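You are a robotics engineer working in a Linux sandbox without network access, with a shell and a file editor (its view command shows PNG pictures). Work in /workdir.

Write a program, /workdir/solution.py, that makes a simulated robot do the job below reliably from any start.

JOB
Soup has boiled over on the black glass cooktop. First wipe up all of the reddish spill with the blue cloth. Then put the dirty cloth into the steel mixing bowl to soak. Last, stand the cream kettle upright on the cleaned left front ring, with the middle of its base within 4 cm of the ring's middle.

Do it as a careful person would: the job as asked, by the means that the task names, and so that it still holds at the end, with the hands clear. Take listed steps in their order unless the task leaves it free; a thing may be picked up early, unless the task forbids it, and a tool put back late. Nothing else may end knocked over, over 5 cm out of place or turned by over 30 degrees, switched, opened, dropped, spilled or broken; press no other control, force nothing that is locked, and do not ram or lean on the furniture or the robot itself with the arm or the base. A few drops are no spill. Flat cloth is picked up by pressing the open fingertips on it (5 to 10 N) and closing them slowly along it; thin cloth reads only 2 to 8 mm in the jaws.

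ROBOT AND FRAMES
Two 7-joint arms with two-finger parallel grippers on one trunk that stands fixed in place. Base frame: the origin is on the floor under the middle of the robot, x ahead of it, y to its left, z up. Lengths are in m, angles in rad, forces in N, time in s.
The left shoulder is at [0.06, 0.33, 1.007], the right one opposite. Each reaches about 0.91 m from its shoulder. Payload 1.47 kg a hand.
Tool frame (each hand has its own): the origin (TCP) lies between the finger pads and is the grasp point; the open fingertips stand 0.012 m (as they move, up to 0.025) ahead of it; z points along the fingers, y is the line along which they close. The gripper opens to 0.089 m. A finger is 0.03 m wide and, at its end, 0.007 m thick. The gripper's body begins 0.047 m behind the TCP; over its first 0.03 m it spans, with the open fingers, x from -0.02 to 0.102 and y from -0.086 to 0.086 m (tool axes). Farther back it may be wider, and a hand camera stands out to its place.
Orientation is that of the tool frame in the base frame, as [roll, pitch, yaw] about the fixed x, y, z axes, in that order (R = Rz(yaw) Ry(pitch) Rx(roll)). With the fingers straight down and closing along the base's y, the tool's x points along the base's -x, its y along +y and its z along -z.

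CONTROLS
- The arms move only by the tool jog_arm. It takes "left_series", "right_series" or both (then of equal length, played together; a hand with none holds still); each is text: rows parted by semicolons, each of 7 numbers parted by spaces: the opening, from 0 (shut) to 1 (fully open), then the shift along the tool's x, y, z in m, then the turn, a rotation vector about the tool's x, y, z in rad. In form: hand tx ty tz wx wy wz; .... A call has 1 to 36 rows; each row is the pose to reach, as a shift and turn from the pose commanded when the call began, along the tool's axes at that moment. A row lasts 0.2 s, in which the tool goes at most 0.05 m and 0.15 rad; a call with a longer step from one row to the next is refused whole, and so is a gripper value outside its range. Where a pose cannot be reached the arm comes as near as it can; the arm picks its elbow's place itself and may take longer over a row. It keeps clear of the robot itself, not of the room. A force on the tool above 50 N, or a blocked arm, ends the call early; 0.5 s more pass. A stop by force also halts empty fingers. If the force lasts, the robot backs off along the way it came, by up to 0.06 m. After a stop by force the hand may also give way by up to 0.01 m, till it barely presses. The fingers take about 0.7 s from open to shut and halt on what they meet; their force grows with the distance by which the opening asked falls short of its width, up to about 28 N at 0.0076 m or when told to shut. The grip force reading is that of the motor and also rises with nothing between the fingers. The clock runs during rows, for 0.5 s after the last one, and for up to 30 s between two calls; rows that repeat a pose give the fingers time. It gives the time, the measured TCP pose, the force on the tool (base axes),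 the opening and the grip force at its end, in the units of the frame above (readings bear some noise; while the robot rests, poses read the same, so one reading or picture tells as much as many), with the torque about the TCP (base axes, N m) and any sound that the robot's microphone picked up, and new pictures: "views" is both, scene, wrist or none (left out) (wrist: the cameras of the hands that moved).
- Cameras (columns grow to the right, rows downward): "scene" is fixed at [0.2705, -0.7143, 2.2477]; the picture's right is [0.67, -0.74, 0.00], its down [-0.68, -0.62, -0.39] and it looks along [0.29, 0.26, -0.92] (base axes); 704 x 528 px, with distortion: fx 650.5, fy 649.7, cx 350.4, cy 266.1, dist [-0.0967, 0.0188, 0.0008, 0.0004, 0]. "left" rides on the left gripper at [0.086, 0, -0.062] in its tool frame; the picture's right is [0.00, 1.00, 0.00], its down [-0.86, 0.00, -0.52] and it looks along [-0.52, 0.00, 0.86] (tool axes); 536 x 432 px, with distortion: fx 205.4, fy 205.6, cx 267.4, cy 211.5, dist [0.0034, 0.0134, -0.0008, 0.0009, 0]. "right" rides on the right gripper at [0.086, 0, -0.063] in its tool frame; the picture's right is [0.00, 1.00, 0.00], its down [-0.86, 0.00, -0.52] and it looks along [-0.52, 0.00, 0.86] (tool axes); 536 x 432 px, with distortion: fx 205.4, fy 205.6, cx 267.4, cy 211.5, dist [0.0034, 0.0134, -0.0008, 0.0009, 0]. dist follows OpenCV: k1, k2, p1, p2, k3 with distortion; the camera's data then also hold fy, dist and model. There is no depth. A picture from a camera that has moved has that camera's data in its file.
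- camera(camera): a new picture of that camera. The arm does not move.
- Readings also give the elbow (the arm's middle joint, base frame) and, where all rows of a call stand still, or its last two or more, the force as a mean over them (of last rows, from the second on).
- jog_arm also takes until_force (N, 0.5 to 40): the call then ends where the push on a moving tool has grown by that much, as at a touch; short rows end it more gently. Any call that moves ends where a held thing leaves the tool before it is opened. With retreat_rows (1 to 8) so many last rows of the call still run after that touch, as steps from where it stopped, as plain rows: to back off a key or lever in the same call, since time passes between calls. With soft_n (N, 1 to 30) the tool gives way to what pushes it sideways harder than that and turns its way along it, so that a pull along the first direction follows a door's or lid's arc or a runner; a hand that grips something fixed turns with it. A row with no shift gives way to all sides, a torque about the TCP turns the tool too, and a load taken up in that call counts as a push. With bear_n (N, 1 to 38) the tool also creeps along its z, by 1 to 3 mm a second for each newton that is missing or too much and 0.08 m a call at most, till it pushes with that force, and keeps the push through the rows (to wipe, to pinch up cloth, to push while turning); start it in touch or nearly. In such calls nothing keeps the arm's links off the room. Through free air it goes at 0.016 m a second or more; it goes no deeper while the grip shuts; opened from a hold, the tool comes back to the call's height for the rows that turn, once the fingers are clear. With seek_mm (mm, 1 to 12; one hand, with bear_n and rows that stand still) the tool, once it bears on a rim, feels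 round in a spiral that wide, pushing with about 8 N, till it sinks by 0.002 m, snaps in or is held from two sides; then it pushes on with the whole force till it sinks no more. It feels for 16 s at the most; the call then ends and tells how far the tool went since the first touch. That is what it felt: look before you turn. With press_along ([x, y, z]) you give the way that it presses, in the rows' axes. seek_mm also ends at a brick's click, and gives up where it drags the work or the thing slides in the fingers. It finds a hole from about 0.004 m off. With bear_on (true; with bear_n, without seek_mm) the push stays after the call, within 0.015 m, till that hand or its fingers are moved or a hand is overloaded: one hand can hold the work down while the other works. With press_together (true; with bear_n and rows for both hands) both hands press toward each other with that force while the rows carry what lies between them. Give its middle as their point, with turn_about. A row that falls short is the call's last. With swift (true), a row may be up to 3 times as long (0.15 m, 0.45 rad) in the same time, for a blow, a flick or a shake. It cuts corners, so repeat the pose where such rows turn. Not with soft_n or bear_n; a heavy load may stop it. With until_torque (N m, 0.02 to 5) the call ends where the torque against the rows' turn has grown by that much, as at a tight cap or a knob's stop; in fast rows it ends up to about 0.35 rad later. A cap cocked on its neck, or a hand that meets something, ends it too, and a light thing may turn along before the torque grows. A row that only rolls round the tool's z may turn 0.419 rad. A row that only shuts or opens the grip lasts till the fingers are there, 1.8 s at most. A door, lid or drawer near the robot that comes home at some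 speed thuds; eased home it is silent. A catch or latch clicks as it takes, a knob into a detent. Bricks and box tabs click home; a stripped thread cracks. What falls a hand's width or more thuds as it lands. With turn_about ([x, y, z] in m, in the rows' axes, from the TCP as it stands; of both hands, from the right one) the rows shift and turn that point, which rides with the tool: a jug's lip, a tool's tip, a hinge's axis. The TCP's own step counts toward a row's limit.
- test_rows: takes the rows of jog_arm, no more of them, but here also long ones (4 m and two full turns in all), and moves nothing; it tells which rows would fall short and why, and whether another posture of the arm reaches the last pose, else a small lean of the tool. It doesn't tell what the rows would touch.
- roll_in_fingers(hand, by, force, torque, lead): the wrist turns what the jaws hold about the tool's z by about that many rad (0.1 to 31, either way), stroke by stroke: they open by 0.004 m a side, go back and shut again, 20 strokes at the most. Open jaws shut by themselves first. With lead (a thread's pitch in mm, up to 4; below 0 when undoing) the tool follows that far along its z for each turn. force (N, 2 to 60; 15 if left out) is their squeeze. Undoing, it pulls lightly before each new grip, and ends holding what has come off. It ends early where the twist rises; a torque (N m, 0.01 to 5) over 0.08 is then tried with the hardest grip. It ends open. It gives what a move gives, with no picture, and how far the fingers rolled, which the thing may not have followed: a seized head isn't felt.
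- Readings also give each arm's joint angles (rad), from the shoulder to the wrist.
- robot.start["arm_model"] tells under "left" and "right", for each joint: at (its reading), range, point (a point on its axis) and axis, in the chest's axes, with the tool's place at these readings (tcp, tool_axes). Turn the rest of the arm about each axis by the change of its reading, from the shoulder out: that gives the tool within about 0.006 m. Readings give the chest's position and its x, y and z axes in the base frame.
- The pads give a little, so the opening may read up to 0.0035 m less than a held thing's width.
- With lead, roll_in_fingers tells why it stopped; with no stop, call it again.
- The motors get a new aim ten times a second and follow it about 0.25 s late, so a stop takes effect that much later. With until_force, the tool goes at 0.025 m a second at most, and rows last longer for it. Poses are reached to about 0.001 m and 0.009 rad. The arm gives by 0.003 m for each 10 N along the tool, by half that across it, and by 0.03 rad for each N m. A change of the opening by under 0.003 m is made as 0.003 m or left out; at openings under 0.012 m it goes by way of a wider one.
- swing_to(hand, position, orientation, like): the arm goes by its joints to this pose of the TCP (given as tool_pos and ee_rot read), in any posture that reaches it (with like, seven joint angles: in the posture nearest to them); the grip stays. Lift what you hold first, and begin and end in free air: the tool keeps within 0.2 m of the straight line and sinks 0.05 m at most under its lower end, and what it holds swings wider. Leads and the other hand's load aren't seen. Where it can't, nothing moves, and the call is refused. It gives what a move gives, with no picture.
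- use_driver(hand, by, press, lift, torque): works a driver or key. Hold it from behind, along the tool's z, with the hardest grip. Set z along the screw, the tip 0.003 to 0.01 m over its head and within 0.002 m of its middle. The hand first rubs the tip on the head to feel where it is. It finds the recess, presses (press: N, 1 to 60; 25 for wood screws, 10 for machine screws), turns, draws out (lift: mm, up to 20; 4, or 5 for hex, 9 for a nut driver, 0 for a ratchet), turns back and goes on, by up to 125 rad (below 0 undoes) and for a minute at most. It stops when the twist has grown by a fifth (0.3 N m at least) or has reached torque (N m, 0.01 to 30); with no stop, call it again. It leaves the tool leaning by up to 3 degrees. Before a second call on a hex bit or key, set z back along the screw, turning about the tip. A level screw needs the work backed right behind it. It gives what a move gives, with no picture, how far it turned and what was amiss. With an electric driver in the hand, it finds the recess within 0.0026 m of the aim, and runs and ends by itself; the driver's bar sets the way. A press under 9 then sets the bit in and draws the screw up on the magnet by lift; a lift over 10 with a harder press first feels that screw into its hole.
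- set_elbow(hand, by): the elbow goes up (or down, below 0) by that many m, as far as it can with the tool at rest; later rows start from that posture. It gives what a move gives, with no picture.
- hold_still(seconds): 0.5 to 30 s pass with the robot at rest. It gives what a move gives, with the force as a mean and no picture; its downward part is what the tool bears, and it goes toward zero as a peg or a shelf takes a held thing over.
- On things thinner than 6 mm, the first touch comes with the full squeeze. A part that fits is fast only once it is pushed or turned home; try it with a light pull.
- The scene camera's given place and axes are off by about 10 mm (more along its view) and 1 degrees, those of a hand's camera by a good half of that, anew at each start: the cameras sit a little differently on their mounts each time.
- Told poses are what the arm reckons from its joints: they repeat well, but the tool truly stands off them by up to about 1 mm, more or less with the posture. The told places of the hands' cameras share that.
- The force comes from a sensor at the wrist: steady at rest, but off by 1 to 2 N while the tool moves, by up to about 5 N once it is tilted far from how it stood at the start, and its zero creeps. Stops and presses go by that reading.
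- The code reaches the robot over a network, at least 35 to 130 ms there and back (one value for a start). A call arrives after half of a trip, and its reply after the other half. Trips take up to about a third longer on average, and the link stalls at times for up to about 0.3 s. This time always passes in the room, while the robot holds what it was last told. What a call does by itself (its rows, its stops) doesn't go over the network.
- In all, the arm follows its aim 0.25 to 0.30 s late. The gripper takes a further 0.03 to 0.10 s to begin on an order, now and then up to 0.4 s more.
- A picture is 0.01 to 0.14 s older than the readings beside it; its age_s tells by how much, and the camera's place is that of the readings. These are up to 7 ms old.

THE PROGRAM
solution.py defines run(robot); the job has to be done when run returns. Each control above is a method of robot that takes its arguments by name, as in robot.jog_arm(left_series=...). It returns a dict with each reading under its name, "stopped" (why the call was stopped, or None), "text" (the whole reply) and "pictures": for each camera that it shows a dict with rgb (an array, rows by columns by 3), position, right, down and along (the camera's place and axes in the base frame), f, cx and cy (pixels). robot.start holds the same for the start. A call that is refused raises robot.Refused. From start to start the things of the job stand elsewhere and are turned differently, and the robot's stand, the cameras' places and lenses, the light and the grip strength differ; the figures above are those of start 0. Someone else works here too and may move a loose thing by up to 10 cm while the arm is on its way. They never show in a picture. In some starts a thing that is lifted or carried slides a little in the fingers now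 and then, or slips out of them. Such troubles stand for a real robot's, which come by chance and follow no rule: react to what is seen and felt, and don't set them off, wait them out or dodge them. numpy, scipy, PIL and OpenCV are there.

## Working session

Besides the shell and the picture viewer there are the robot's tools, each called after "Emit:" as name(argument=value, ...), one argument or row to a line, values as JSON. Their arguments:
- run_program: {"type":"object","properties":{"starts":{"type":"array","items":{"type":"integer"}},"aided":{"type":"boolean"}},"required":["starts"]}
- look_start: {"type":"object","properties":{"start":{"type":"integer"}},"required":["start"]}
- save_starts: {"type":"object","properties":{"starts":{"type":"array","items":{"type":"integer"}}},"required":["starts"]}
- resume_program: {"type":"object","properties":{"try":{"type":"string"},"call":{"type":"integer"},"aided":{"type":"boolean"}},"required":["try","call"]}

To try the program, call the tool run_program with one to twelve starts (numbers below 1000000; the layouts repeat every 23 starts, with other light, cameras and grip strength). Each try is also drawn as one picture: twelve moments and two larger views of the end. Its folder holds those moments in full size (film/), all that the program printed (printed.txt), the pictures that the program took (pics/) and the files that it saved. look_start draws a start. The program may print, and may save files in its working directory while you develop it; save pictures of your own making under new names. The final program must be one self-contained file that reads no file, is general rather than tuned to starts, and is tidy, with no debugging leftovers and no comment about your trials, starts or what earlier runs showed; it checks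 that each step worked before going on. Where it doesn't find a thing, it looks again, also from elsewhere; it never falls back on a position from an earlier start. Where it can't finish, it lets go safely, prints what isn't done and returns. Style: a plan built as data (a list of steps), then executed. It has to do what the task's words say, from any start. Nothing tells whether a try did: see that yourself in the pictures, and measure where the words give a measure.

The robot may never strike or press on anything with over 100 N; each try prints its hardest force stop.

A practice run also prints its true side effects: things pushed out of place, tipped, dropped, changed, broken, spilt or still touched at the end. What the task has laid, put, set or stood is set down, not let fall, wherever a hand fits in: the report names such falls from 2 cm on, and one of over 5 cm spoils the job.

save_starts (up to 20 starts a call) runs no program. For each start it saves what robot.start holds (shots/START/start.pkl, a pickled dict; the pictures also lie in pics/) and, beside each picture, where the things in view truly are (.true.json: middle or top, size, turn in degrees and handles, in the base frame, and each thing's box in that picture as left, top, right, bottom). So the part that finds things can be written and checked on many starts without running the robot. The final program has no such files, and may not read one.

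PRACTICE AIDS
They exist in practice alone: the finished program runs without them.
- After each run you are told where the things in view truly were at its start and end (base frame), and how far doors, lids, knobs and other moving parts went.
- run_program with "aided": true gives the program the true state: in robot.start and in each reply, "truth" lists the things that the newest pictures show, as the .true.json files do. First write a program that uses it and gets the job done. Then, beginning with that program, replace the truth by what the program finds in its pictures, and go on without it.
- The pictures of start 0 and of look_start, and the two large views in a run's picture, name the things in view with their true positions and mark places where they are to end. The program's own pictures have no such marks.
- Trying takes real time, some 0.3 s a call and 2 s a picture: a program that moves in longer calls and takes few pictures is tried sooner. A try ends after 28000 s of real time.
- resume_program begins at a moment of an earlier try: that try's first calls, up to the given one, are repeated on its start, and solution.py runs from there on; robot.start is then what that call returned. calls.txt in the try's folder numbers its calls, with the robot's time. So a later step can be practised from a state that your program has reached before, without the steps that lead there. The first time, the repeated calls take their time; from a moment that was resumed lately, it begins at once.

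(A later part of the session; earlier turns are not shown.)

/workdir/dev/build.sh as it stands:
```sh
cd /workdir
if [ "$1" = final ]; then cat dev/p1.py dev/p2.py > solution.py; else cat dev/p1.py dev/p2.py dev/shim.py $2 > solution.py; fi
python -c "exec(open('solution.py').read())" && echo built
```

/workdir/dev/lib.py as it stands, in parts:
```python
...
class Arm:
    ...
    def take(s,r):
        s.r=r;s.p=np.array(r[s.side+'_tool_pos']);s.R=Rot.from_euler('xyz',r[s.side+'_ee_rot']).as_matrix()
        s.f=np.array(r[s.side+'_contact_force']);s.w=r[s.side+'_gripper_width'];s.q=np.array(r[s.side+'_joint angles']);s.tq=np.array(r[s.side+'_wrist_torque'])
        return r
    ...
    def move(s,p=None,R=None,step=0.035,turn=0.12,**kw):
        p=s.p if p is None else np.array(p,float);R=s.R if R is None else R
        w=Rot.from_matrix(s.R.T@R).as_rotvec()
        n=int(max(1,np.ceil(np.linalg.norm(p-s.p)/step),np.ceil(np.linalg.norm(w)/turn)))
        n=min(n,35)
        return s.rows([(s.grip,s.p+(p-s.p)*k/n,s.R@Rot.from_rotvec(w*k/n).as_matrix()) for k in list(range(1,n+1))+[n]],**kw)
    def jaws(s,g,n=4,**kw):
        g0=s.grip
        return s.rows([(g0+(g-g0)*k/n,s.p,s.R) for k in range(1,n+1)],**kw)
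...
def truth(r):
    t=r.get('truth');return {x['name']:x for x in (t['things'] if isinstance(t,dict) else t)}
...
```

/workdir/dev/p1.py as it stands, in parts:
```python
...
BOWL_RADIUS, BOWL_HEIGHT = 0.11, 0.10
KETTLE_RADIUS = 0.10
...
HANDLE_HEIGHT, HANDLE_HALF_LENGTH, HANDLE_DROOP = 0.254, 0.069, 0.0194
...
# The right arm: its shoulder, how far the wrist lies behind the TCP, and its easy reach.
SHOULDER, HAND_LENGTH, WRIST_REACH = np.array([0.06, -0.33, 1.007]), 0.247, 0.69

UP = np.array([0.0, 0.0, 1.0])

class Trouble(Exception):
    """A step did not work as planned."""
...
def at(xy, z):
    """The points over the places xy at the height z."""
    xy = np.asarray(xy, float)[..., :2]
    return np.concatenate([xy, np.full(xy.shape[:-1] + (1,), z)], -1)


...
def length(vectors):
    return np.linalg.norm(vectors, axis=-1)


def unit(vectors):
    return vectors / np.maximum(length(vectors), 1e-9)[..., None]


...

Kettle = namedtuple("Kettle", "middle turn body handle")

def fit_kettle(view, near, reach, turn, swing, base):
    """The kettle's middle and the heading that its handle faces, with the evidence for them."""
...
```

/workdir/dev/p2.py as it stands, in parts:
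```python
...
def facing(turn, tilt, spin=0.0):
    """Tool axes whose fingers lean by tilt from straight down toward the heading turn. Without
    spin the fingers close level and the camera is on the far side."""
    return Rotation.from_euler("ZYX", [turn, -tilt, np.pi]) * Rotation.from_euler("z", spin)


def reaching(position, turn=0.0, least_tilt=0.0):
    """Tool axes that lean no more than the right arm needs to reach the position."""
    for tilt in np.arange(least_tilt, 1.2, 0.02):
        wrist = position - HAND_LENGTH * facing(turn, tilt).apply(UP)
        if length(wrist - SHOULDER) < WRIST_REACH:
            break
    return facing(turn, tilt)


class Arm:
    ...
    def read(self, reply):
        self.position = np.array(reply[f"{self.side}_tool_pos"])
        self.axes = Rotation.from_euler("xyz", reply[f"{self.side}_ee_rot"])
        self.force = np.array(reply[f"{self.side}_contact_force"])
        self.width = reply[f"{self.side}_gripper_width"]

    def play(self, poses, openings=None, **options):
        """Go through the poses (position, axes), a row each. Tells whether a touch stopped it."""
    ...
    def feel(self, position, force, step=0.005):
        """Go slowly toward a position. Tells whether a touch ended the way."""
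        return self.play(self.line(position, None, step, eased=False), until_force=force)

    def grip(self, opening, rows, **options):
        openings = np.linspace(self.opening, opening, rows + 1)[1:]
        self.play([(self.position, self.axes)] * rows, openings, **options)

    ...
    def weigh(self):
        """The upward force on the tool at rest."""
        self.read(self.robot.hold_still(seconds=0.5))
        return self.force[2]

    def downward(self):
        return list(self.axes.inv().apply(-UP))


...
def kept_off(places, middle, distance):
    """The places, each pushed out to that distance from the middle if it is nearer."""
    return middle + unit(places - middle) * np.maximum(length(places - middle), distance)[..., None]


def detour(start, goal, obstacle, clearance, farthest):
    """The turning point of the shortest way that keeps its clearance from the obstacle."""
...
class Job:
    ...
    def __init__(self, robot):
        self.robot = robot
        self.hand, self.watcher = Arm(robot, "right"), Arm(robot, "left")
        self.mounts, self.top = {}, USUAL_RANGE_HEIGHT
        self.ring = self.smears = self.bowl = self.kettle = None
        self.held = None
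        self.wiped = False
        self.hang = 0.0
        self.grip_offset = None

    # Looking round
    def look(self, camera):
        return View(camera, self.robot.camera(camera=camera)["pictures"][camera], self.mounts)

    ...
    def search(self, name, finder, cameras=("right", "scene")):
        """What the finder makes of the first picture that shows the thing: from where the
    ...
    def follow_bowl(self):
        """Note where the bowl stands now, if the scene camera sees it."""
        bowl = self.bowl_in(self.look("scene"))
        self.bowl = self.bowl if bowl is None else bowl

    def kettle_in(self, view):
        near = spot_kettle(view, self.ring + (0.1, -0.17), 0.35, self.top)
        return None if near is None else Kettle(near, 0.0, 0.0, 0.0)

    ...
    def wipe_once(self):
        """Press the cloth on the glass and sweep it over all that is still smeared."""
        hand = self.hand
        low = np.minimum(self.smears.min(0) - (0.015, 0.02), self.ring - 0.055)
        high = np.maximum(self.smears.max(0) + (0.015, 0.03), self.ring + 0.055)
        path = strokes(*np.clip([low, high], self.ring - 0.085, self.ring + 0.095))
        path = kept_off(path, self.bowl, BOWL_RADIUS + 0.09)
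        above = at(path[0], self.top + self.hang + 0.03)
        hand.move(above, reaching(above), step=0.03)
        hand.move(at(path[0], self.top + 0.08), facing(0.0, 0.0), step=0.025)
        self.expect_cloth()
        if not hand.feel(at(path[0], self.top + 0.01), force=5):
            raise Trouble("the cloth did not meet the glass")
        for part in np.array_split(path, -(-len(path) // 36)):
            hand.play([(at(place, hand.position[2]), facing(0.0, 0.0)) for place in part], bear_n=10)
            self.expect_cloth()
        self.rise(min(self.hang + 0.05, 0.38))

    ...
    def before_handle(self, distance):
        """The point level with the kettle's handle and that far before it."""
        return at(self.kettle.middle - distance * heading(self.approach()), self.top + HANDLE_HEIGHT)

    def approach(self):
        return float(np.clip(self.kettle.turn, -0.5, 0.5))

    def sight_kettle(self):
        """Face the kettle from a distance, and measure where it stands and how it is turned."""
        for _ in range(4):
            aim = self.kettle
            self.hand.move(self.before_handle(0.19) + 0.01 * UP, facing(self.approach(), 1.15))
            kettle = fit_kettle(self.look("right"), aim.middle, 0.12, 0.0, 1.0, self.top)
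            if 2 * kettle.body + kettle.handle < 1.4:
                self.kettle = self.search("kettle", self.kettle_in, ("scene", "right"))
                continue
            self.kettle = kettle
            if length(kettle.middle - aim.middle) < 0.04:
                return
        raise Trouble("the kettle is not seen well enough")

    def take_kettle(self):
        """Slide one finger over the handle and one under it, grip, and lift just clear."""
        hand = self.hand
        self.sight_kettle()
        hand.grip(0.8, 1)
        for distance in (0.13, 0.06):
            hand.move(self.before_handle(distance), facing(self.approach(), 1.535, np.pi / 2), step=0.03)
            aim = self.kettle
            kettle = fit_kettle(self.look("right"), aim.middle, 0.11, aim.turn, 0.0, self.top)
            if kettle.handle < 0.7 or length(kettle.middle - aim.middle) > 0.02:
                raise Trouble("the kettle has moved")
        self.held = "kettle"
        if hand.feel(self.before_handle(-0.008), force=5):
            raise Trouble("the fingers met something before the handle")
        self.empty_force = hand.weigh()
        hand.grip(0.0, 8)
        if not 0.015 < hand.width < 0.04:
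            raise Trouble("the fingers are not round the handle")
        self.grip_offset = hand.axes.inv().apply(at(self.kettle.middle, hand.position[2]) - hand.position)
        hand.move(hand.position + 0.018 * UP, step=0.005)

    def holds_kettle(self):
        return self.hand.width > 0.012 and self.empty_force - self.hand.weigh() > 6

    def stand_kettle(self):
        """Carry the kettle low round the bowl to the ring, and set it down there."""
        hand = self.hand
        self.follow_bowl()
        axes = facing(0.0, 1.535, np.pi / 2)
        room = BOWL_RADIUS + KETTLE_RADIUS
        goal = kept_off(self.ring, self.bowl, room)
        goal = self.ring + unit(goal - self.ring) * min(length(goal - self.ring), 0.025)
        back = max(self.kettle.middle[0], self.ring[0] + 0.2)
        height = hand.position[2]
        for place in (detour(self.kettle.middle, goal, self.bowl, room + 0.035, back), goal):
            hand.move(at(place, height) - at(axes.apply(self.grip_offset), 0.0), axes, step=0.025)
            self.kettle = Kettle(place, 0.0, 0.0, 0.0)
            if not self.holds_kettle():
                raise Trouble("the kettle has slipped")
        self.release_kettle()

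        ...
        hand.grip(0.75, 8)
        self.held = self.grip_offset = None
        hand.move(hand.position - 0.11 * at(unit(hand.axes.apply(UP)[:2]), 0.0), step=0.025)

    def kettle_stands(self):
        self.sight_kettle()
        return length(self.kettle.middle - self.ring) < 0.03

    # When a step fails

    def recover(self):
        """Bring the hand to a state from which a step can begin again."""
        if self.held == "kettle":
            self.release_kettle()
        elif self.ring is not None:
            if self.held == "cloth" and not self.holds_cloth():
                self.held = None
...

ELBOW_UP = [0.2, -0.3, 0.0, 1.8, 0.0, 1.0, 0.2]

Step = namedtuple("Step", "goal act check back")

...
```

View /workdir/runs/011_start106/film.png

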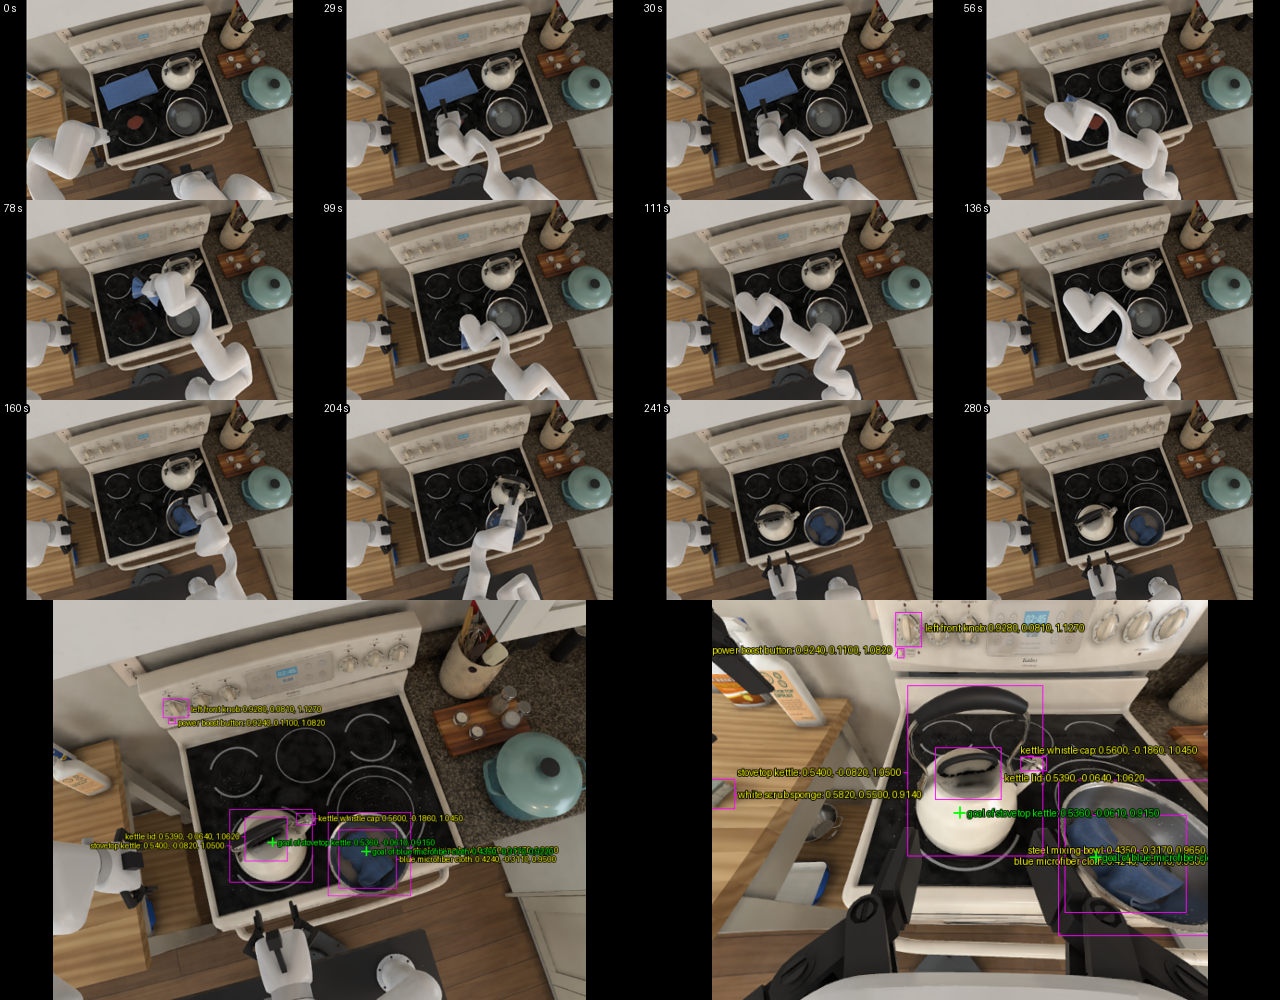

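```bash
cd /workdir; for s in 111 112 113; do echo == $s; grep -m1 -B9 -A8 "PRINT" runs/011_start$s/log.txt | grep -v "best_circle\| pic " | cut -c1-150 | sed 's/take_kettle/tk/;s/stand_kettle/sk/;s/release_kettle/rel/;s/stopped in row/STOP/;s/ el \[.*\]//'; done; grep -h -A2 "take_kettle>weigh" runs/01[01]*/log.txt | grep -v weigh | grep -o "f \[.*\] w [0-9.]*" | paste - - | head -30; sed -n '84,92p' runs/011_start106/calls.txt | cut -c1-200
```

```text
== 111
83 t178.2 tk>feel [ 0.768 -0.393  1.169] f [-1.  -1.4  0.1] w 0.0708 
84 t179.3 tk>weigh [ 0.767 -0.393  1.169] f [-0.9 -1.3 -0.1] w 0.0708 
85 t182.7 tk>grip [ 0.768 -0.392  1.169] f [0.6 0.3 0.1] w 0.026 
86 t185.0 tk>move [ 0.769 -0.393  1.187] f [ -0.8  -1.4 -11.3] w 0.026 
87 t186.1 holds_kettle>weigh [ 0.769 -0.393  1.187] f [ -0.7  -1.3 -11.3] w 0.026 
89 t189.5 sk>move [ 0.656 -0.227  1.185] f [-0.7 -1.3 -5.3] w 0.026 
90 t190.6 sk>holds_kettle>weigh [ 0.656 -0.227  1.185] f [-0.9 -1.4 -5. ] w 0.026 
PRINT Could not stand the kettle on the ring: the kettle has slipped
91 t191.6 recover>rel>holds_kettle>weigh [ 0.656 -0.227  1.185] f [-0.8 -1.4 -5.1] w 0.026 
92 t195.9 recover>rel>grip [ 0.655 -0.227  1.185] f [-0.8 -1.4  0.2] w 0.0672 
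93 t198.1 recover>rel>move [ 0.545 -0.227  1.188] f [-0.8 -1.4  0.2] w 0.0672 
94 t202.8 tk>sight_kettle>move [ 0.459 -0.227  1.179] f [-0.6 -0.8  0.1] w 0.0672 
      fit_kettle (array([ 0.645, -0.227]), array([0.04 , 0.826, 0.935]))
96 t204.2 tk>grip [ 0.459 -0.227  1.179] f [-0.7 -0.8  0. ] w 0.0712 
97 t209.0 tk>move [ 0.515 -0.233  1.17 ] f [-0.7 -1.2 -0.1] w 0.0712 
== 112
83 t177.3 tk>feel [ 0.767 -0.49   1.169] f [ 1.7 -1.6  0.5] w 0.0708 
84 t178.4 tk>weigh [ 0.766 -0.49   1.168] f [ 1.7 -1.4  0.7] w 0.0708 
85 t181.9 tk>grip [ 0.766 -0.49   1.169] f [ 1.8 -1.1  0.9] w 0.026 
86 t184.7 tk>move [ 0.766 -0.489  1.187] f [  1.7  -1.5 -10.6] w 0.026 
87 t185.8 holds_kettle>weigh [ 0.766 -0.489  1.187] f [  1.6  -1.5 -10.7] w 0.026 
89 t189.1 sk>move [ 0.676 -0.334  1.185] f [ 1.8 -1.5 -4.7] w 0.026 
90 t190.2 sk>holds_kettle>weigh [ 0.676 -0.334  1.185] f [ 1.8 -1.5 -4.7] w 0.026 
PRINT Could not stand the kettle on the ring: the kettle has slipped
91 t191.2 recover>rel>holds_kettle>weigh [ 0.676 -0.334  1.185] f [ 1.7 -1.5 -4.7] w 0.026 
92 t194.8 recover>rel>grip [ 0.677 -0.335  1.184] f [ 1.6 -1.4  0.7] w 0.0665 
93 t197.1 recover>rel>move [ 0.566 -0.335  1.186] f [ 1.9 -1.5  0.5] w 0.0665 
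94 t201.9 tk>sight_kettle>move [ 0.477 -0.334  1.179] f [ 1.3 -0.8  0.5] w 0.0665 
      fit_kettle (array([ 0.662, -0.334]), array([0.02 , 0.813, 0.954]))
96 t203.4 tk>grip [ 0.477 -0.334  1.179] f [ 1.3 -0.7  0.5] w 0.0715 
97 t208.2 tk>move [ 0.532 -0.337  1.169] f [ 1.6 -1.3  0.6] w 0.0715 
== 113
84 t178.7 tk>feel [ 0.817 -0.444  1.171] f [-3.2 -3.2 -0.6] w 0.0709 
85 t179.7 tk>weigh [ 0.817 -0.444  1.171] f [-3.3 -3.2 -0.4] w 0.0709 
86 t184.1 tk>grip [ 0.817 -0.443  1.169] f [-3.3 -2.9 -2.9] w 0.0264 
87 t186.1 tk>move [ 0.817 -0.444  1.188] f [ -3.2  -3.1 -11.9] w 0.0261 
88 t187.2 holds_kettle>weigh [ 0.817 -0.444  1.188] f [ -3.3  -3.  -11.9] w 0.0261 
90 t189.5 sk>move [ 0.776 -0.357  1.186] f [-2.9 -3.  -5.8] w 0.0257 
91 t190.6 sk>holds_kettle>weigh [ 0.776 -0.357  1.186] f [-2.9 -3.1 -5.9] w 0.0257 
PRINT Could not stand the kettle on the ring: the kettle has slipped
92 t191.6 recover>rel>holds_kettle>weigh [ 0.776 -0.357  1.186] f [-3.  -3.1 -5.7] w 0.0257 
93 t195.6 recover>rel>grip [ 0.776 -0.357  1.184] f [-3.  -2.9 -0.3] w 0.0673 
94 t198.6 recover>rel>move [ 0.665 -0.356  1.189] f [-3.  -3.  -0.6] w 0.0673 
95 t203.4 tk>sight_kettle>move [ 0.578 -0.357  1.18 ] f [-2.7 -1.9 -0.1] w 0.0673 
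      fit_kettle (array([ 0.762, -0.361]), array([0.09 , 0.718, 0.975]))
97 t205.3 tk>grip [ 0.578 -0.357  1.18 ] f [-2.6 -2.3 -0.3] w 0.0713 
98 t210.1 tk>move [ 0.632 -0.373  1.17 ] f [-3.1 -3.1 -0.5] w 0.0713 
f [ 0.  -0.5 -0.3] w 0.026	f [  0.3  -1.  -11.6] w 0.026
f [-1.1  0.8 -0.2] w 0.0259	f [  0.    0.1 -11.5] w 0.0259
f [-0.8  0.4 -1.4] w 0.0261	f [ -0.1  -0.1 -10.8] w 0.0261
f [0.9 0.2 3.4] w 0.026	f [  0.7   0.1 -10.5] w 0.026
f [-0.2  0.6 -4.8] w 0.0259	f [ -0.1   0.1 -11.7] w 0.0259
f [ 2.   0.4 -0.7] w 0.026	f [  0.1  -0.2 -12. ] w 0.026
f [ 0.2 -0.3 -5. ] w 0.026	f [-0.3 -0.3 -5.4] w 0.026
f [-0.4 -0.1 -2.6] w 0.0265	f [ -0.1  -0.2 -11.3] w 0.026
f [-0.8  0.3 -1.4] w 0.026	f [ -0.4  -0.5 -11.5] w 0.0256
f [-0.4  0.1 -3.5] w 0.026	f [  0.2   0.  -11.3] w 0.026
f [-0.9  0.6 -0.4] w 0.0265	f [ -0.3   0.3 -11.8] w 0.026
f [-0.4 -0.3 -2.2] w 0.026	f [  0.    0.  -11.8] w 0.026
f [0.6 0.3 0.1] w 0.026	f [ -0.8  -1.4 -11.3] w 0.026
f [-1.1 -1.   0.5] w 0.026	f [ -1.   -1.3 -11.2] w 0.026
f [ 1.8 -1.1  0.9] w 0.026	f [  1.7  -1.5 -10.6] w 0.026
f [ 2.2 -1.  -1.3] w 0.026	f [  1.8  -1.3 -10.7] w 0.026
f [-3.3 -2.9 -2.9] w 0.0264	f [ -3.2  -3.1 -11.9] w 0.0261
f [-3.4 -2.1 -0.6] w 0.0261	f [ -2.4  -2.9 -12.2] w 0.0261
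f [ 1.5 -0.4  4. ] w 0.0258	f [  0.9  -0.2 -11.5] w 0.0258
f [-0.9  2.2 -4.5] w 0.0264	f [ -0.9   1.8 -12.3] w 0.026
84 171.6 s jog_arm
85 172.6 s hold_still
86 176.7 s jog_arm
87 178.7 s jog_arm
88 179.8 s hold_still
89 180.8 s hold_still
90 184.1 s jog_arm
91 186.2 s jog_arm
92 191.8 s jog_arm
```

```bash
cd /workdir; cp solution.py dev/last_dev.py; cat dev/lib.py - > solution.py <<'E'
def run(robot):
    A=Arm(robot,'right');A.grip=0.0
    def st(tag,pics=('right',)):
        for c in pics: r=robot.camera(camera=c)
        k=truth(r).get('stovetop kettle');r=A.take(robot.hold_still(seconds=0.5))
        print(tag,A.p,'f',A.f,'tq',A.tq,'w',A.w,k and (k['centre'],k['handles'],k['yaw'],k['tilt'],k['foot_top_z']))
    st('now',('left','scene','right'))
    for i in range(3):
        A.move(A.p+[0,0,0.01],step=0.005);st('up')
    robot.camera(camera='left')
    A.move(A.p+[0,0,-0.08],step=0.003,until_force=8);st('down')
    A.move(A.p+[0,0,-0.04],step=0.003,until_force=3);st('down2')
    A.jaws(0.75,n=8);st('open')
E
```

```text
(no output)
```

Emit:
resume_program(
  try="011_start111",
  call=90,
  aided=true,
)

```text
start 111: the program ran to its end; ended at 211 s after 23 calls; force stops 0; side effects: none; picture: runs/012_start111/film.png
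truly, at the start (base frame, m): blue microfiber cloth middle [0.752, -0.069, 0.921], its own corners [[0.687, -0.243, 0.918], [0.7, -0.242, 0.925], [0.656, 0.077, 0.924], [0.654, 0.078, 0.918]], 52% lying open; steel mixing bowl middle [0.477, -0.42, 0.965], turned -75.0 degrees; stovetop kettle middle [0.76, -0.408, 1.05], turned -90.0 degrees; left front ring top [0.536, -0.061, 0.915], turned -90.0 degrees
truly, at the end (base frame, m): blue microfiber cloth middle [0.474, -0.422, 0.955], its own corners [[0.412, -0.446, 0.949], [0.423, -0.453, 0.94], [0.388, -0.401, 0.979], [0.418, -0.392, 0.941]], 16% lying open; steel mixing bowl middle [0.477, -0.42, 0.965], turned -75.0 degrees; stovetop kettle middle [0.649, -0.244, 1.05], turned -84.0 degrees; left front ring top [0.536, -0.061, 0.915], turned -90.0 degrees; kettle lid middle [0.647, -0.226, 1.062], turned -84.0 degrees; kettle whistle cap middle [0.66, -0.349, 1.045], turned to -0.0 degrees (shut 0.0, open 70.0); clear key middle [0.932, -0.177, 1.108], slid to -0.0 (shut 0.0, open 0.002); oven light key middle [0.94, -0.177, 1.145], slid to -0.0 (shut 0.0, open 0.002); minus ten seconds key middle [0.932, -0.29, 1.11], slid to -0.0 (shut 0.0, open 0.002); plus one minute key middle [0.94, -0.29, 1.147], slid to -0.0 (shut 0.0, open 0.002); panel lock key middle [0.932, -0.145, 1.108], slid to -0.0 (shut 0.0, open 0.002); bake key middle [0.94, -0.145, 1.145], slid to -0.0 (shut 0.0, open 0.002); timer start key middle [0.932, -0.328, 1.11], slid to -0.0 (shut 0.0, open 0.002); plus ten seconds key middle [0.94, -0.328, 1.147], slid to -0.0 (shut 0.0, open 0.002); oven heat knob middle [0.927, -0.069, 1.127], turned to 0.0 degrees (shut 0.0, open 300.0); warming zone knob middle [0.927, -0.403, 1.127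], turned to 0.0 degrees (shut 0.0, open 300.0)
truly, parts that move: power boost button slides from 0 (shut) to 3 (open) mm: -0 at the start, -0 to -0 on the way, -0 at the end; left front knob turns from 0 (shut) to 300 (open) degrees: 0 at the start, 0 to 0 on the way, 0 at the end; left rear knob turns from 0 (shut) to 300 (open) degrees: 0 at the start, 0 to 0 on the way, 0 at the end; oven heat knob turns from 0 (shut) to 300 (open) degrees: 0 at the start, 0 to 0 on the way, 0 at the end; panel lock key slides from 0 (shut) to 2 (open) mm: -0 at the start, -0 to -0 on the way, -0 at the end; bake key slides from 0 (shut) to 2 (open) mm: -0 at the start, -0 to -0 on the way, -0 at the end; clear key slides from 0 (shut) to 2 (open) mm: -0 at the start, -0 to -0 on the way, -0 at the end; oven light key slides from 0 (shut) to 2 (open) mm: -0 at the start, -0 to -0 on the way, -0 at the end
now [ 0.6556 -0.2269  1.1848] f [-0.8 -1.3 -5.2] tq [ 0.12 -0.06  0.18] w 0.026 ([0.65, -0.245, 1.065], [[0.647, -0.226, 1.185]], -85.0, 1, [0.929, 1.202])
up [ 0.6557 -0.2269  1.1966] f [ -0.8  -1.1 -11.5] tq [ 0.13 -0.11  0.14] w 0.026 ([0.65, -0.245, 1.077], [[0.647, -0.226, 1.197]], -84.0, 1, [0.941, 1.213])
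up [ 0.6556 -0.227   1.2067] f [ -0.7  -1.3 -11.2] tq [ 0.14 -0.07  0.16] w 0.026 ([0.65, -0.246, 1.087], [[0.648, -0.227, 1.207]], -84.0, 1, [0.95, 1.224])
up [ 0.6556 -0.2263  1.2165] f [ -0.7  -1.3 -11.3] tq [ 0.14 -0.07  0.15] w 0.026 ([0.65, -0.245, 1.097], [[0.647, -0.226, 1.217]], -84.0, 1, [0.96, 1.234])
down [ 0.6561 -0.2266  1.1694] f [-0.6 -1.  -9.3] tq [ 0.37 -0.06  0.15] w 0.026 ([0.649, -0.244, 1.05], [[0.647, -0.226, 1.17]], -84.0, 0, [0.915, 1.185])
down2 [ 0.6558 -0.2264  1.1695] f [-1.  -1.5 -8.8] tq [0.29 0.03 0.19] w 0.026 ([0.65, -0.244, 1.05], [[0.648, -0.227, 1.17]], -84.0, 0, [0.915, 1.184])
open [ 0.6559 -0.2263  1.1698] f [-0.7 -1.4  0.3] tq [-0.05  0.02  0.18] w 0.0664 ([0.649, -0.244, 1.05], [[0.647, -0.226, 1.17]], -84.0, 0, [0.915, 1.184])
```

Emit:
resume_program(
  try="011_start106",
  call=88,
  aided=true,
)

```text
start 106: the program ran to its end; ended at 202 s after 23 calls; force stops 0; side effects: none; picture: runs/013_start106/film.png
truly, at the start (base frame, m): blue microfiber cloth middle [0.752, -0.069, 0.921], its own corners [[0.687, -0.243, 0.918], [0.7, -0.242, 0.925], [0.656, 0.077, 0.924], [0.654, 0.078, 0.918]], 52% lying open; steel mixing bowl middle [0.481, -0.342, 0.965], turned -173.0 degrees; stovetop kettle middle [0.76, -0.408, 1.05], turned -90.0 degrees; left front ring top [0.536, -0.061, 0.915], turned -90.0 degrees
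truly, at the end (base frame, m): blue microfiber cloth middle [0.472, -0.333, 0.956], its own corners [[0.435, -0.403, 0.952], [0.443, -0.394, 0.96], [0.392, -0.339, 0.974], [0.4, -0.323, 0.961]], 15% lying open; steel mixing bowl middle [0.481, -0.342, 0.965], turned -173.0 degrees; stovetop kettle middle [0.759, -0.412, 1.05], turned -90.0 degrees; left front ring top [0.536, -0.061, 0.915], turned -90.0 degrees; kettle lid middle [0.759, -0.394, 1.062], turned -90.0 degrees; warming zone knob middle [0.927, -0.403, 1.127], turned to 0.0 degrees (shut 0.0, open 300.0); kettle whistle cap middle [0.76, -0.517, 1.045], turned to -0.0 degrees (shut 0.0, open 70.0); plus ten seconds key middle [0.94, -0.328, 1.147], slid to -0.0 (shut 0.0, open 0.002); right rear knob middle [0.927, -0.476, 1.127], turned to 0.0 degrees (shut 0.0, open 300.0); timer start key middle [0.932, -0.328, 1.11], slid to -0.0 (shut 0.0, open 0.002); plus one minute key middle [0.94, -0.29, 1.147], slid to -0.0 (shut 0.0, open 0.002); minus ten seconds key middle [0.932, -0.29, 1.11], slid to -0.0 (shut 0.0, open 0.002); right front knob middle [0.927, -0.549, 1.127], turned to 0.0 degrees (shut 0.0, open 300.0); oven light key middle [0.94, -0.177, 1.145], slid to -0.0 (shut 0.0, open 0.002); clear key middle [0.932, -0.177, 1.108], slid to -0.0 (shut 0.0, open 0.002); bake key middle [0.94, -0.145, 1.145], slid to -0.0 (shut 0.0, open 0.002)
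truly, parts that move: power boost button slides from 0 (shut) to 3 (open) mm: -0 at the start, -0 to -0 on the way, -0 at the end; left front knob turns from 0 (shut) to 300 (open) degrees: 0 at the start, 0 to 0 on the way, 0 at the end; oven heat knob turns from 0 (shut) to 300 (open) degrees: 0 at the start, 0 to 0 on the way, 0 at the end; left rear knob turns from 0 (shut) to 300 (open) degrees: 0 at the start, 0 to 0 on the way, 0 at the end; panel lock key slides from 0 (shut) to 2 (open) mm: -0 at the start, -0 to -0 on the way, -0 at the end; clear key slides from 0 (shut) to 2 (open) mm: -0 at the start, -0 to -0 on the way, -0 at the end; bake key slides from 0 (shut) to 2 (open) mm: -0 at the start, -0 to -0 on the way, -0 at the end; oven light key slides from 0 (shut) to 2 (open) mm: -0 at the start, -0 to -0 on the way, -0 at the end
now [ 0.7676 -0.3913  1.1882] f [-0.2 -0.3 -5.3] tq [ 0.18 -0.06  0.02] w 0.026 ([0.76, -0.409, 1.069], [[0.761, -0.39, 1.189]], -90.0, 0, [0.934, 1.204])
up [ 0.7675 -0.3911  1.1988] f [ -0.4  -0.3 -11.1] tq [ 0.14 -0.04  0.03] w 0.0256 ([0.76, -0.408, 1.078], [[0.76, -0.396, 1.199]], -90.0, 3, [0.937, 1.219])
up [ 0.7672 -0.3911  1.2089] f [ -0.2  -0.2 -11.1] tq [ 0.15 -0.03  0.02] w 0.0256 ([0.76, -0.408, 1.088], [[0.76, -0.396, 1.209]], -90.0, 3, [0.947, 1.229])
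up [ 0.7671 -0.3908  1.2193] f [ -0.1  -0.1 -11.3] tq [ 0.14 -0.07  0.01] w 0.0256 ([0.76, -0.408, 1.099], [[0.759, -0.396, 1.22]], -90.0, 3, [0.958, 1.24])
down [ 0.7671 -0.3909  1.1718] f [-0.7 -0.2 -8.6] tq [-0.1   0.11 -0.03] w 0.0256 ([0.759, -0.41, 1.052], [[0.759, -0.395, 1.173]], -90.0, 2, [0.913, 1.19])
down2 [ 0.7671 -0.3911  1.1717] f [ 0.1 -0.3 -8.1] tq [-0.14 -0.07  0.02] w 0.0256 ([0.76, -0.41, 1.052], [[0.759, -0.396, 1.173]], -90.0, 2, [0.913, 1.191])
open [ 0.7668 -0.3909  1.1713] f [-0.1 -0.3  0.2] tq [0.03 0.05 0.05] w 0.0664 ([0.759, -0.412, 1.05], [[0.759, -0.394, 1.17]], -90.0, 0, [0.915, 1.184])
```

```bash
cd /workdir; grep -h "release_kettle>move" runs/01[01]*/log.txt | grep -v recover| cut -c1-130 | sed 's/stand_kettle>release_kettle>move//'; grep -h "TRUTH blue" runs/01[01]*/log.txt | awk '{print}' | head -0; for f in runs/01[01]*/log.txt; do echo -n "$(basename $(dirname $f)) "; grep find_smears $f | sed 's/ *find_smears (\?//;s/,.*//;s/ 0.0s//' | cut -c1-5 | tr '\n' ' '; echo -n " | "; grep -B1 find_smears $f >/dev/null; grep -A1 "pic.*right soak_cloth" $f | grep -o "), [0-9.]*)" | tr -d '(), ' | tr '\n' ' '; sed -n '1,/take_cloth>feel/p' $f | grep -c TRUTH; done
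python - <<'E'
s=open('/workdir/dev/p2.py').read()
def rep(a,b):
    global s
    assert s.count(a)==1,(a,s.count(a)); s=s.replace(a,b)
rep('''        above = at(path[0], self.top + self.hang + 0.03)
        hand.move(above, reaching(above), step=0.03)
        hand.move(at(path[0], self.top + 0.08), facing(0.0, 0.0), step=0.025)
''','''        axes = reaching(at(path.max(0), self.top + 0.08))
        above = at(path[0], self.top + self.hang + 0.03)
        hand.move(above, reaching(above), step=0.03)
        hand.move(at(path[0], self.top + 0.08), axes, step=0.025)
''')
rep('''            hand.play([(at(place, hand.position[2]), facing(0.0, 0.0)) for place in part], bear_n=10)
''','''            poses = [(at(place, hand.position[2]), axes) for place in part]
            hand.play(poses, bear_n=10, press_along=hand.downward())
''')
a=s.index('    def sight_kettle(self):');b=s.index('    # When a step fails')
s=s[:a]+'''    def sight_kettle(self):
        """Face the kettle from a distance, and measure where it stands and how it is turned."""
        for _ in range(4):
            aim = self.kettle
            self.hand.move(self.before_handle(0.19) - 0.03 * UP, facing(self.approach(), 1.2))
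            self.kettle = fit_kettle(self.look("right"), aim.middle, 0.12, 0.0, 1.0, self.top)
            if self.kettle.body < 0.3:
                self.kettle = self.search("kettle", self.kettle_in, ("scene", "right"))
            elif self.kettle.handle < 0.6:
                self.kettle = Kettle(self.kettle.middle)
            elif length(self.kettle.middle - aim.middle) < 0.04:
                return
        raise Trouble("the kettle is not seen well enough")

    def take_kettle(self):
        """Slide one finger over the handle and one under it, grip, and lift just clear."""
        hand = self.hand
        self.sight_kettle()
        hand.grip(0.8, 1)
        for distance in (0.13, 0.06):
            hand.move(self.before_handle(distance), astride(self.approach()), step=0.03)
            seen = fit_kettle(self.look("right"), self.kettle.middle, 0.11, self.kettle.turn, 0.0, self.top)
            _, _, deeper = shift = hand.axes.inv().apply(at(seen.middle - self.kettle.middle, 0.0))
            if seen.handle < 0.6 or length(shift[:2]) > 0.012 or abs(deeper) > 0.03:
                raise Trouble("the kettle has moved")
        self.held = "kettle"
        if hand.feel(self.before_handle(-0.01), force=4):
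            raise Trouble("the fingers met something before the handle")
        self.empty_force = hand.weigh()
        hand.grip(0.0, 8)
        if not 0.015 < hand.width < 0.04:
            raise Trouble("the fingers are not round the handle")
        hand.move(hand.position + 0.018 * UP, step=0.005)

    def holds_kettle(self):
        return self.hand.width > 0.012 and self.empty_force - self.hand.weigh() > 2.5

    def stand_kettle(self):
        """Carry the kettle low round the bowl to the ring, and set it down there."""
        hand = self.hand
        self.follow_bowl()
        room = BOWL_RADIUS + KETTLE_RADIUS
        goal = kept_off(self.ring, self.bowl, room)
        goal = self.ring + unit(goal - self.ring) * min(length(goal - self.ring), 0.025)
        back = max(self.kettle.middle[0], self.ring[0] + 0.2)
        height = hand.position[2]
        for place in (detour(self.kettle.middle, goal, self.bowl, room + 0.035, back), goal):
            hand.move(at(place + (0.01, 0.0), height), astride(0.0), step=0.025)
            if not self.holds_kettle():
                raise Trouble("the kettle has slipped")
        self.release_kettle()

    def release_kettle(self):
        """Lower the kettle until the glass bears it, open and draw the fingers out."""
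        hand = self.hand
        ahead = at(unit(hand.axes.apply(UP)[:2]), 0.0)
        self.kettle = Kettle((hand.position - 0.01 * ahead)[:2])
        if 0.012 < hand.width < 0.04:
            hand.feel(at(hand.position, self.top + HANDLE_HEIGHT - 0.015), force=8, step=0.003)
            hand.grip(0.8, 8)
        out = hand.position - 0.08 * ahead
        if hand.feel(hand.position - 0.04 * ahead, force=3):
            out[2] = self.top + HANDLE_HEIGHT
            hand.feel(at(hand.position, out[2]), force=8)
        self.held = None
        hand.move(out, step=0.02)

    def kettle_stands(self):
        self.sight_kettle()
        return length(self.kettle.middle - self.ring) < 0.03

'''+s[b:]
rep("Kettle(near, 0.0, 0.0, 0.0)","Kettle(near)")
rep("        self.grip_offset = None\n","        self.empty_force = 0.0\n")
rep('''def reaching(''','''def astride(turn):
    """Tool axes with level fingers, one above the other, that point along the heading turn."""
    return facing(turn, 1.535, np.pi / 2)


def reaching(''')
rep('''ELBOW_UP = [0.2, -0.3, 0.0, 1.8, 0.0, 1.0, 0.2]

''','')
open('/workdir/dev/p2.py','w').write(s)
s=open('/workdir/dev/p1.py').read()
rep('"middle turn body handle")','"middle turn body handle", defaults=(0.0, 0.0, 0.0))')
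rep('''0.247, 0.69
''','''0.247, 0.69
ELBOW_UP = [0.2, -0.3, 0.0, 1.8, 0.0, 1.0, 0.2]
''')
open('/workdir/dev/p1.py','w').write(s)
E
sh dev/build.sh dev
```

```text
96 t208.8  [ 0.432 -0.163  1.17 ] f [ 0.6 -0.9 -0.1] w 0.0664 el [ 0.124 -0.414  1.286] 
96 t210.4  [ 0.434 -0.11   1.169] f [-0.1 -0.3 -0.1] w 0.0667 el [ 0.132 -0.356  1.295] 
96 t205.7  [ 0.482 -0.112  1.169] f [-0.2  0.   0.4] w 0.0663 el [-0.103 -0.123  1.146] 
97 t210.1  [ 0.434 -0.163  1.169] f [0.5 0.2 0.9] w 0.0672 el [ 0.124 -0.413  1.286] 
97 t205.2  [ 0.436 -0.163  1.169] f [ 0.   0.  -0.7] w 0.0668 el [ 0.126 -0.413  1.285] 
96 t212.4  [ 0.435 -0.109  1.17 ] f [ 0.   0.  -0.2] w 0.0672 el [ 0.134 -0.358  1.294] 
114 t235.0  [ 0.479 -0.061  1.173] f [ 0.  -0.2  0.1] w 0.0672 el [-0.092 -0.119  1.152] 
135 t275.5  [ 0.433 -0.061  1.172] f [-0.3 -0.4  0.2] w 0.0664 el [-0.163 -0.169  1.121] 
97 t203.8  [ 0.482 -0.113  1.169] f [ 0.5  0.  -0.1] w 0.0668 el [-0.103 -0.125  1.148] 
96 t203.9  [ 0.483 -0.11   1.17 ] f [-0.4  0.1 -0.3] w 0.0672 el [ 0.146 -0.35   1.291] 
97 t198.9  [ 0.436 -0.111  1.17 ] f [-0.2 -0.3 -0.1] w 0.0665 el [ 0.134 -0.356  1.294] 
114 t237.3  [ 0.435 -0.063  1.17 ] f [-0.7 -1.2  0.2] w 0.0668 el [ 0.115 -0.305  1.298] 
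114 t238.2  [ 0.433 -0.159  1.169] f [ 1.9 -1.4  0.5] w 0.0665 el [ 0.123 -0.406  1.288] 
115 t243.1  [ 0.484 -0.112  1.168] f [-2.9 -3.2 -0.6] w 0.0673 el [-0.101 -0.124  1.15 ] 
97 t211.4  [ 0.431 -0.161  1.17 ] f [ 0.9 -0.3  0.2] w 0.0669 el [ 0.122 -0.411  1.286] 
97 t200.5  [ 0.432 -0.16   1.169] f [-1.1  1.8 -0.7] w 0.0668 el [ 0.122 -0.409  1.287] 
010_start100 69.08 2.52 0 0 0 0  | 0.64 0.62 0
010_start101 86.24 41.72 0 0 0 0  | 0.6 0.5 0
010_start102 108.2 41.4 0 0 0 0  | 0.52 0
010_start103 64.64 31.24 0 0 0 0  | 0.64 0
011_start104 93.84 42.08 0 0 0 0  | 0.59 0.58 0
011_start105 67.6 6.04 0 0 0 0  | 0.5 0.49 0
011_start106 77.44 47.52 0 0 0 0  | 0.6 0.5 0
011_start107 68.84 11.96 0 0 0 0  | 0.4 0.43 0
011_start108 65.8 4.96 0 0 0 0  | 0.64 0.55 0
011_start109 74.60 8.8 0 0 0 0  | 0.52 0.43 0
011_start110 122.9 15.0 0 0  | 0
011_start111 86.24 0 0 0 0 0  | 0.46 0.43 0
011_start112 86.4 6.44 0 0 0 0  | 0.51 0.52 0
011_start113 85.4 9.8 0 0 0 0  | 0.62 0.51 0
011_start114 112.5 4.12 0 0 0 0  | 0.52 0.51 0
011_start115 78.28 8.76 0 0 0 0  | 0.61 0.58 0
built
```

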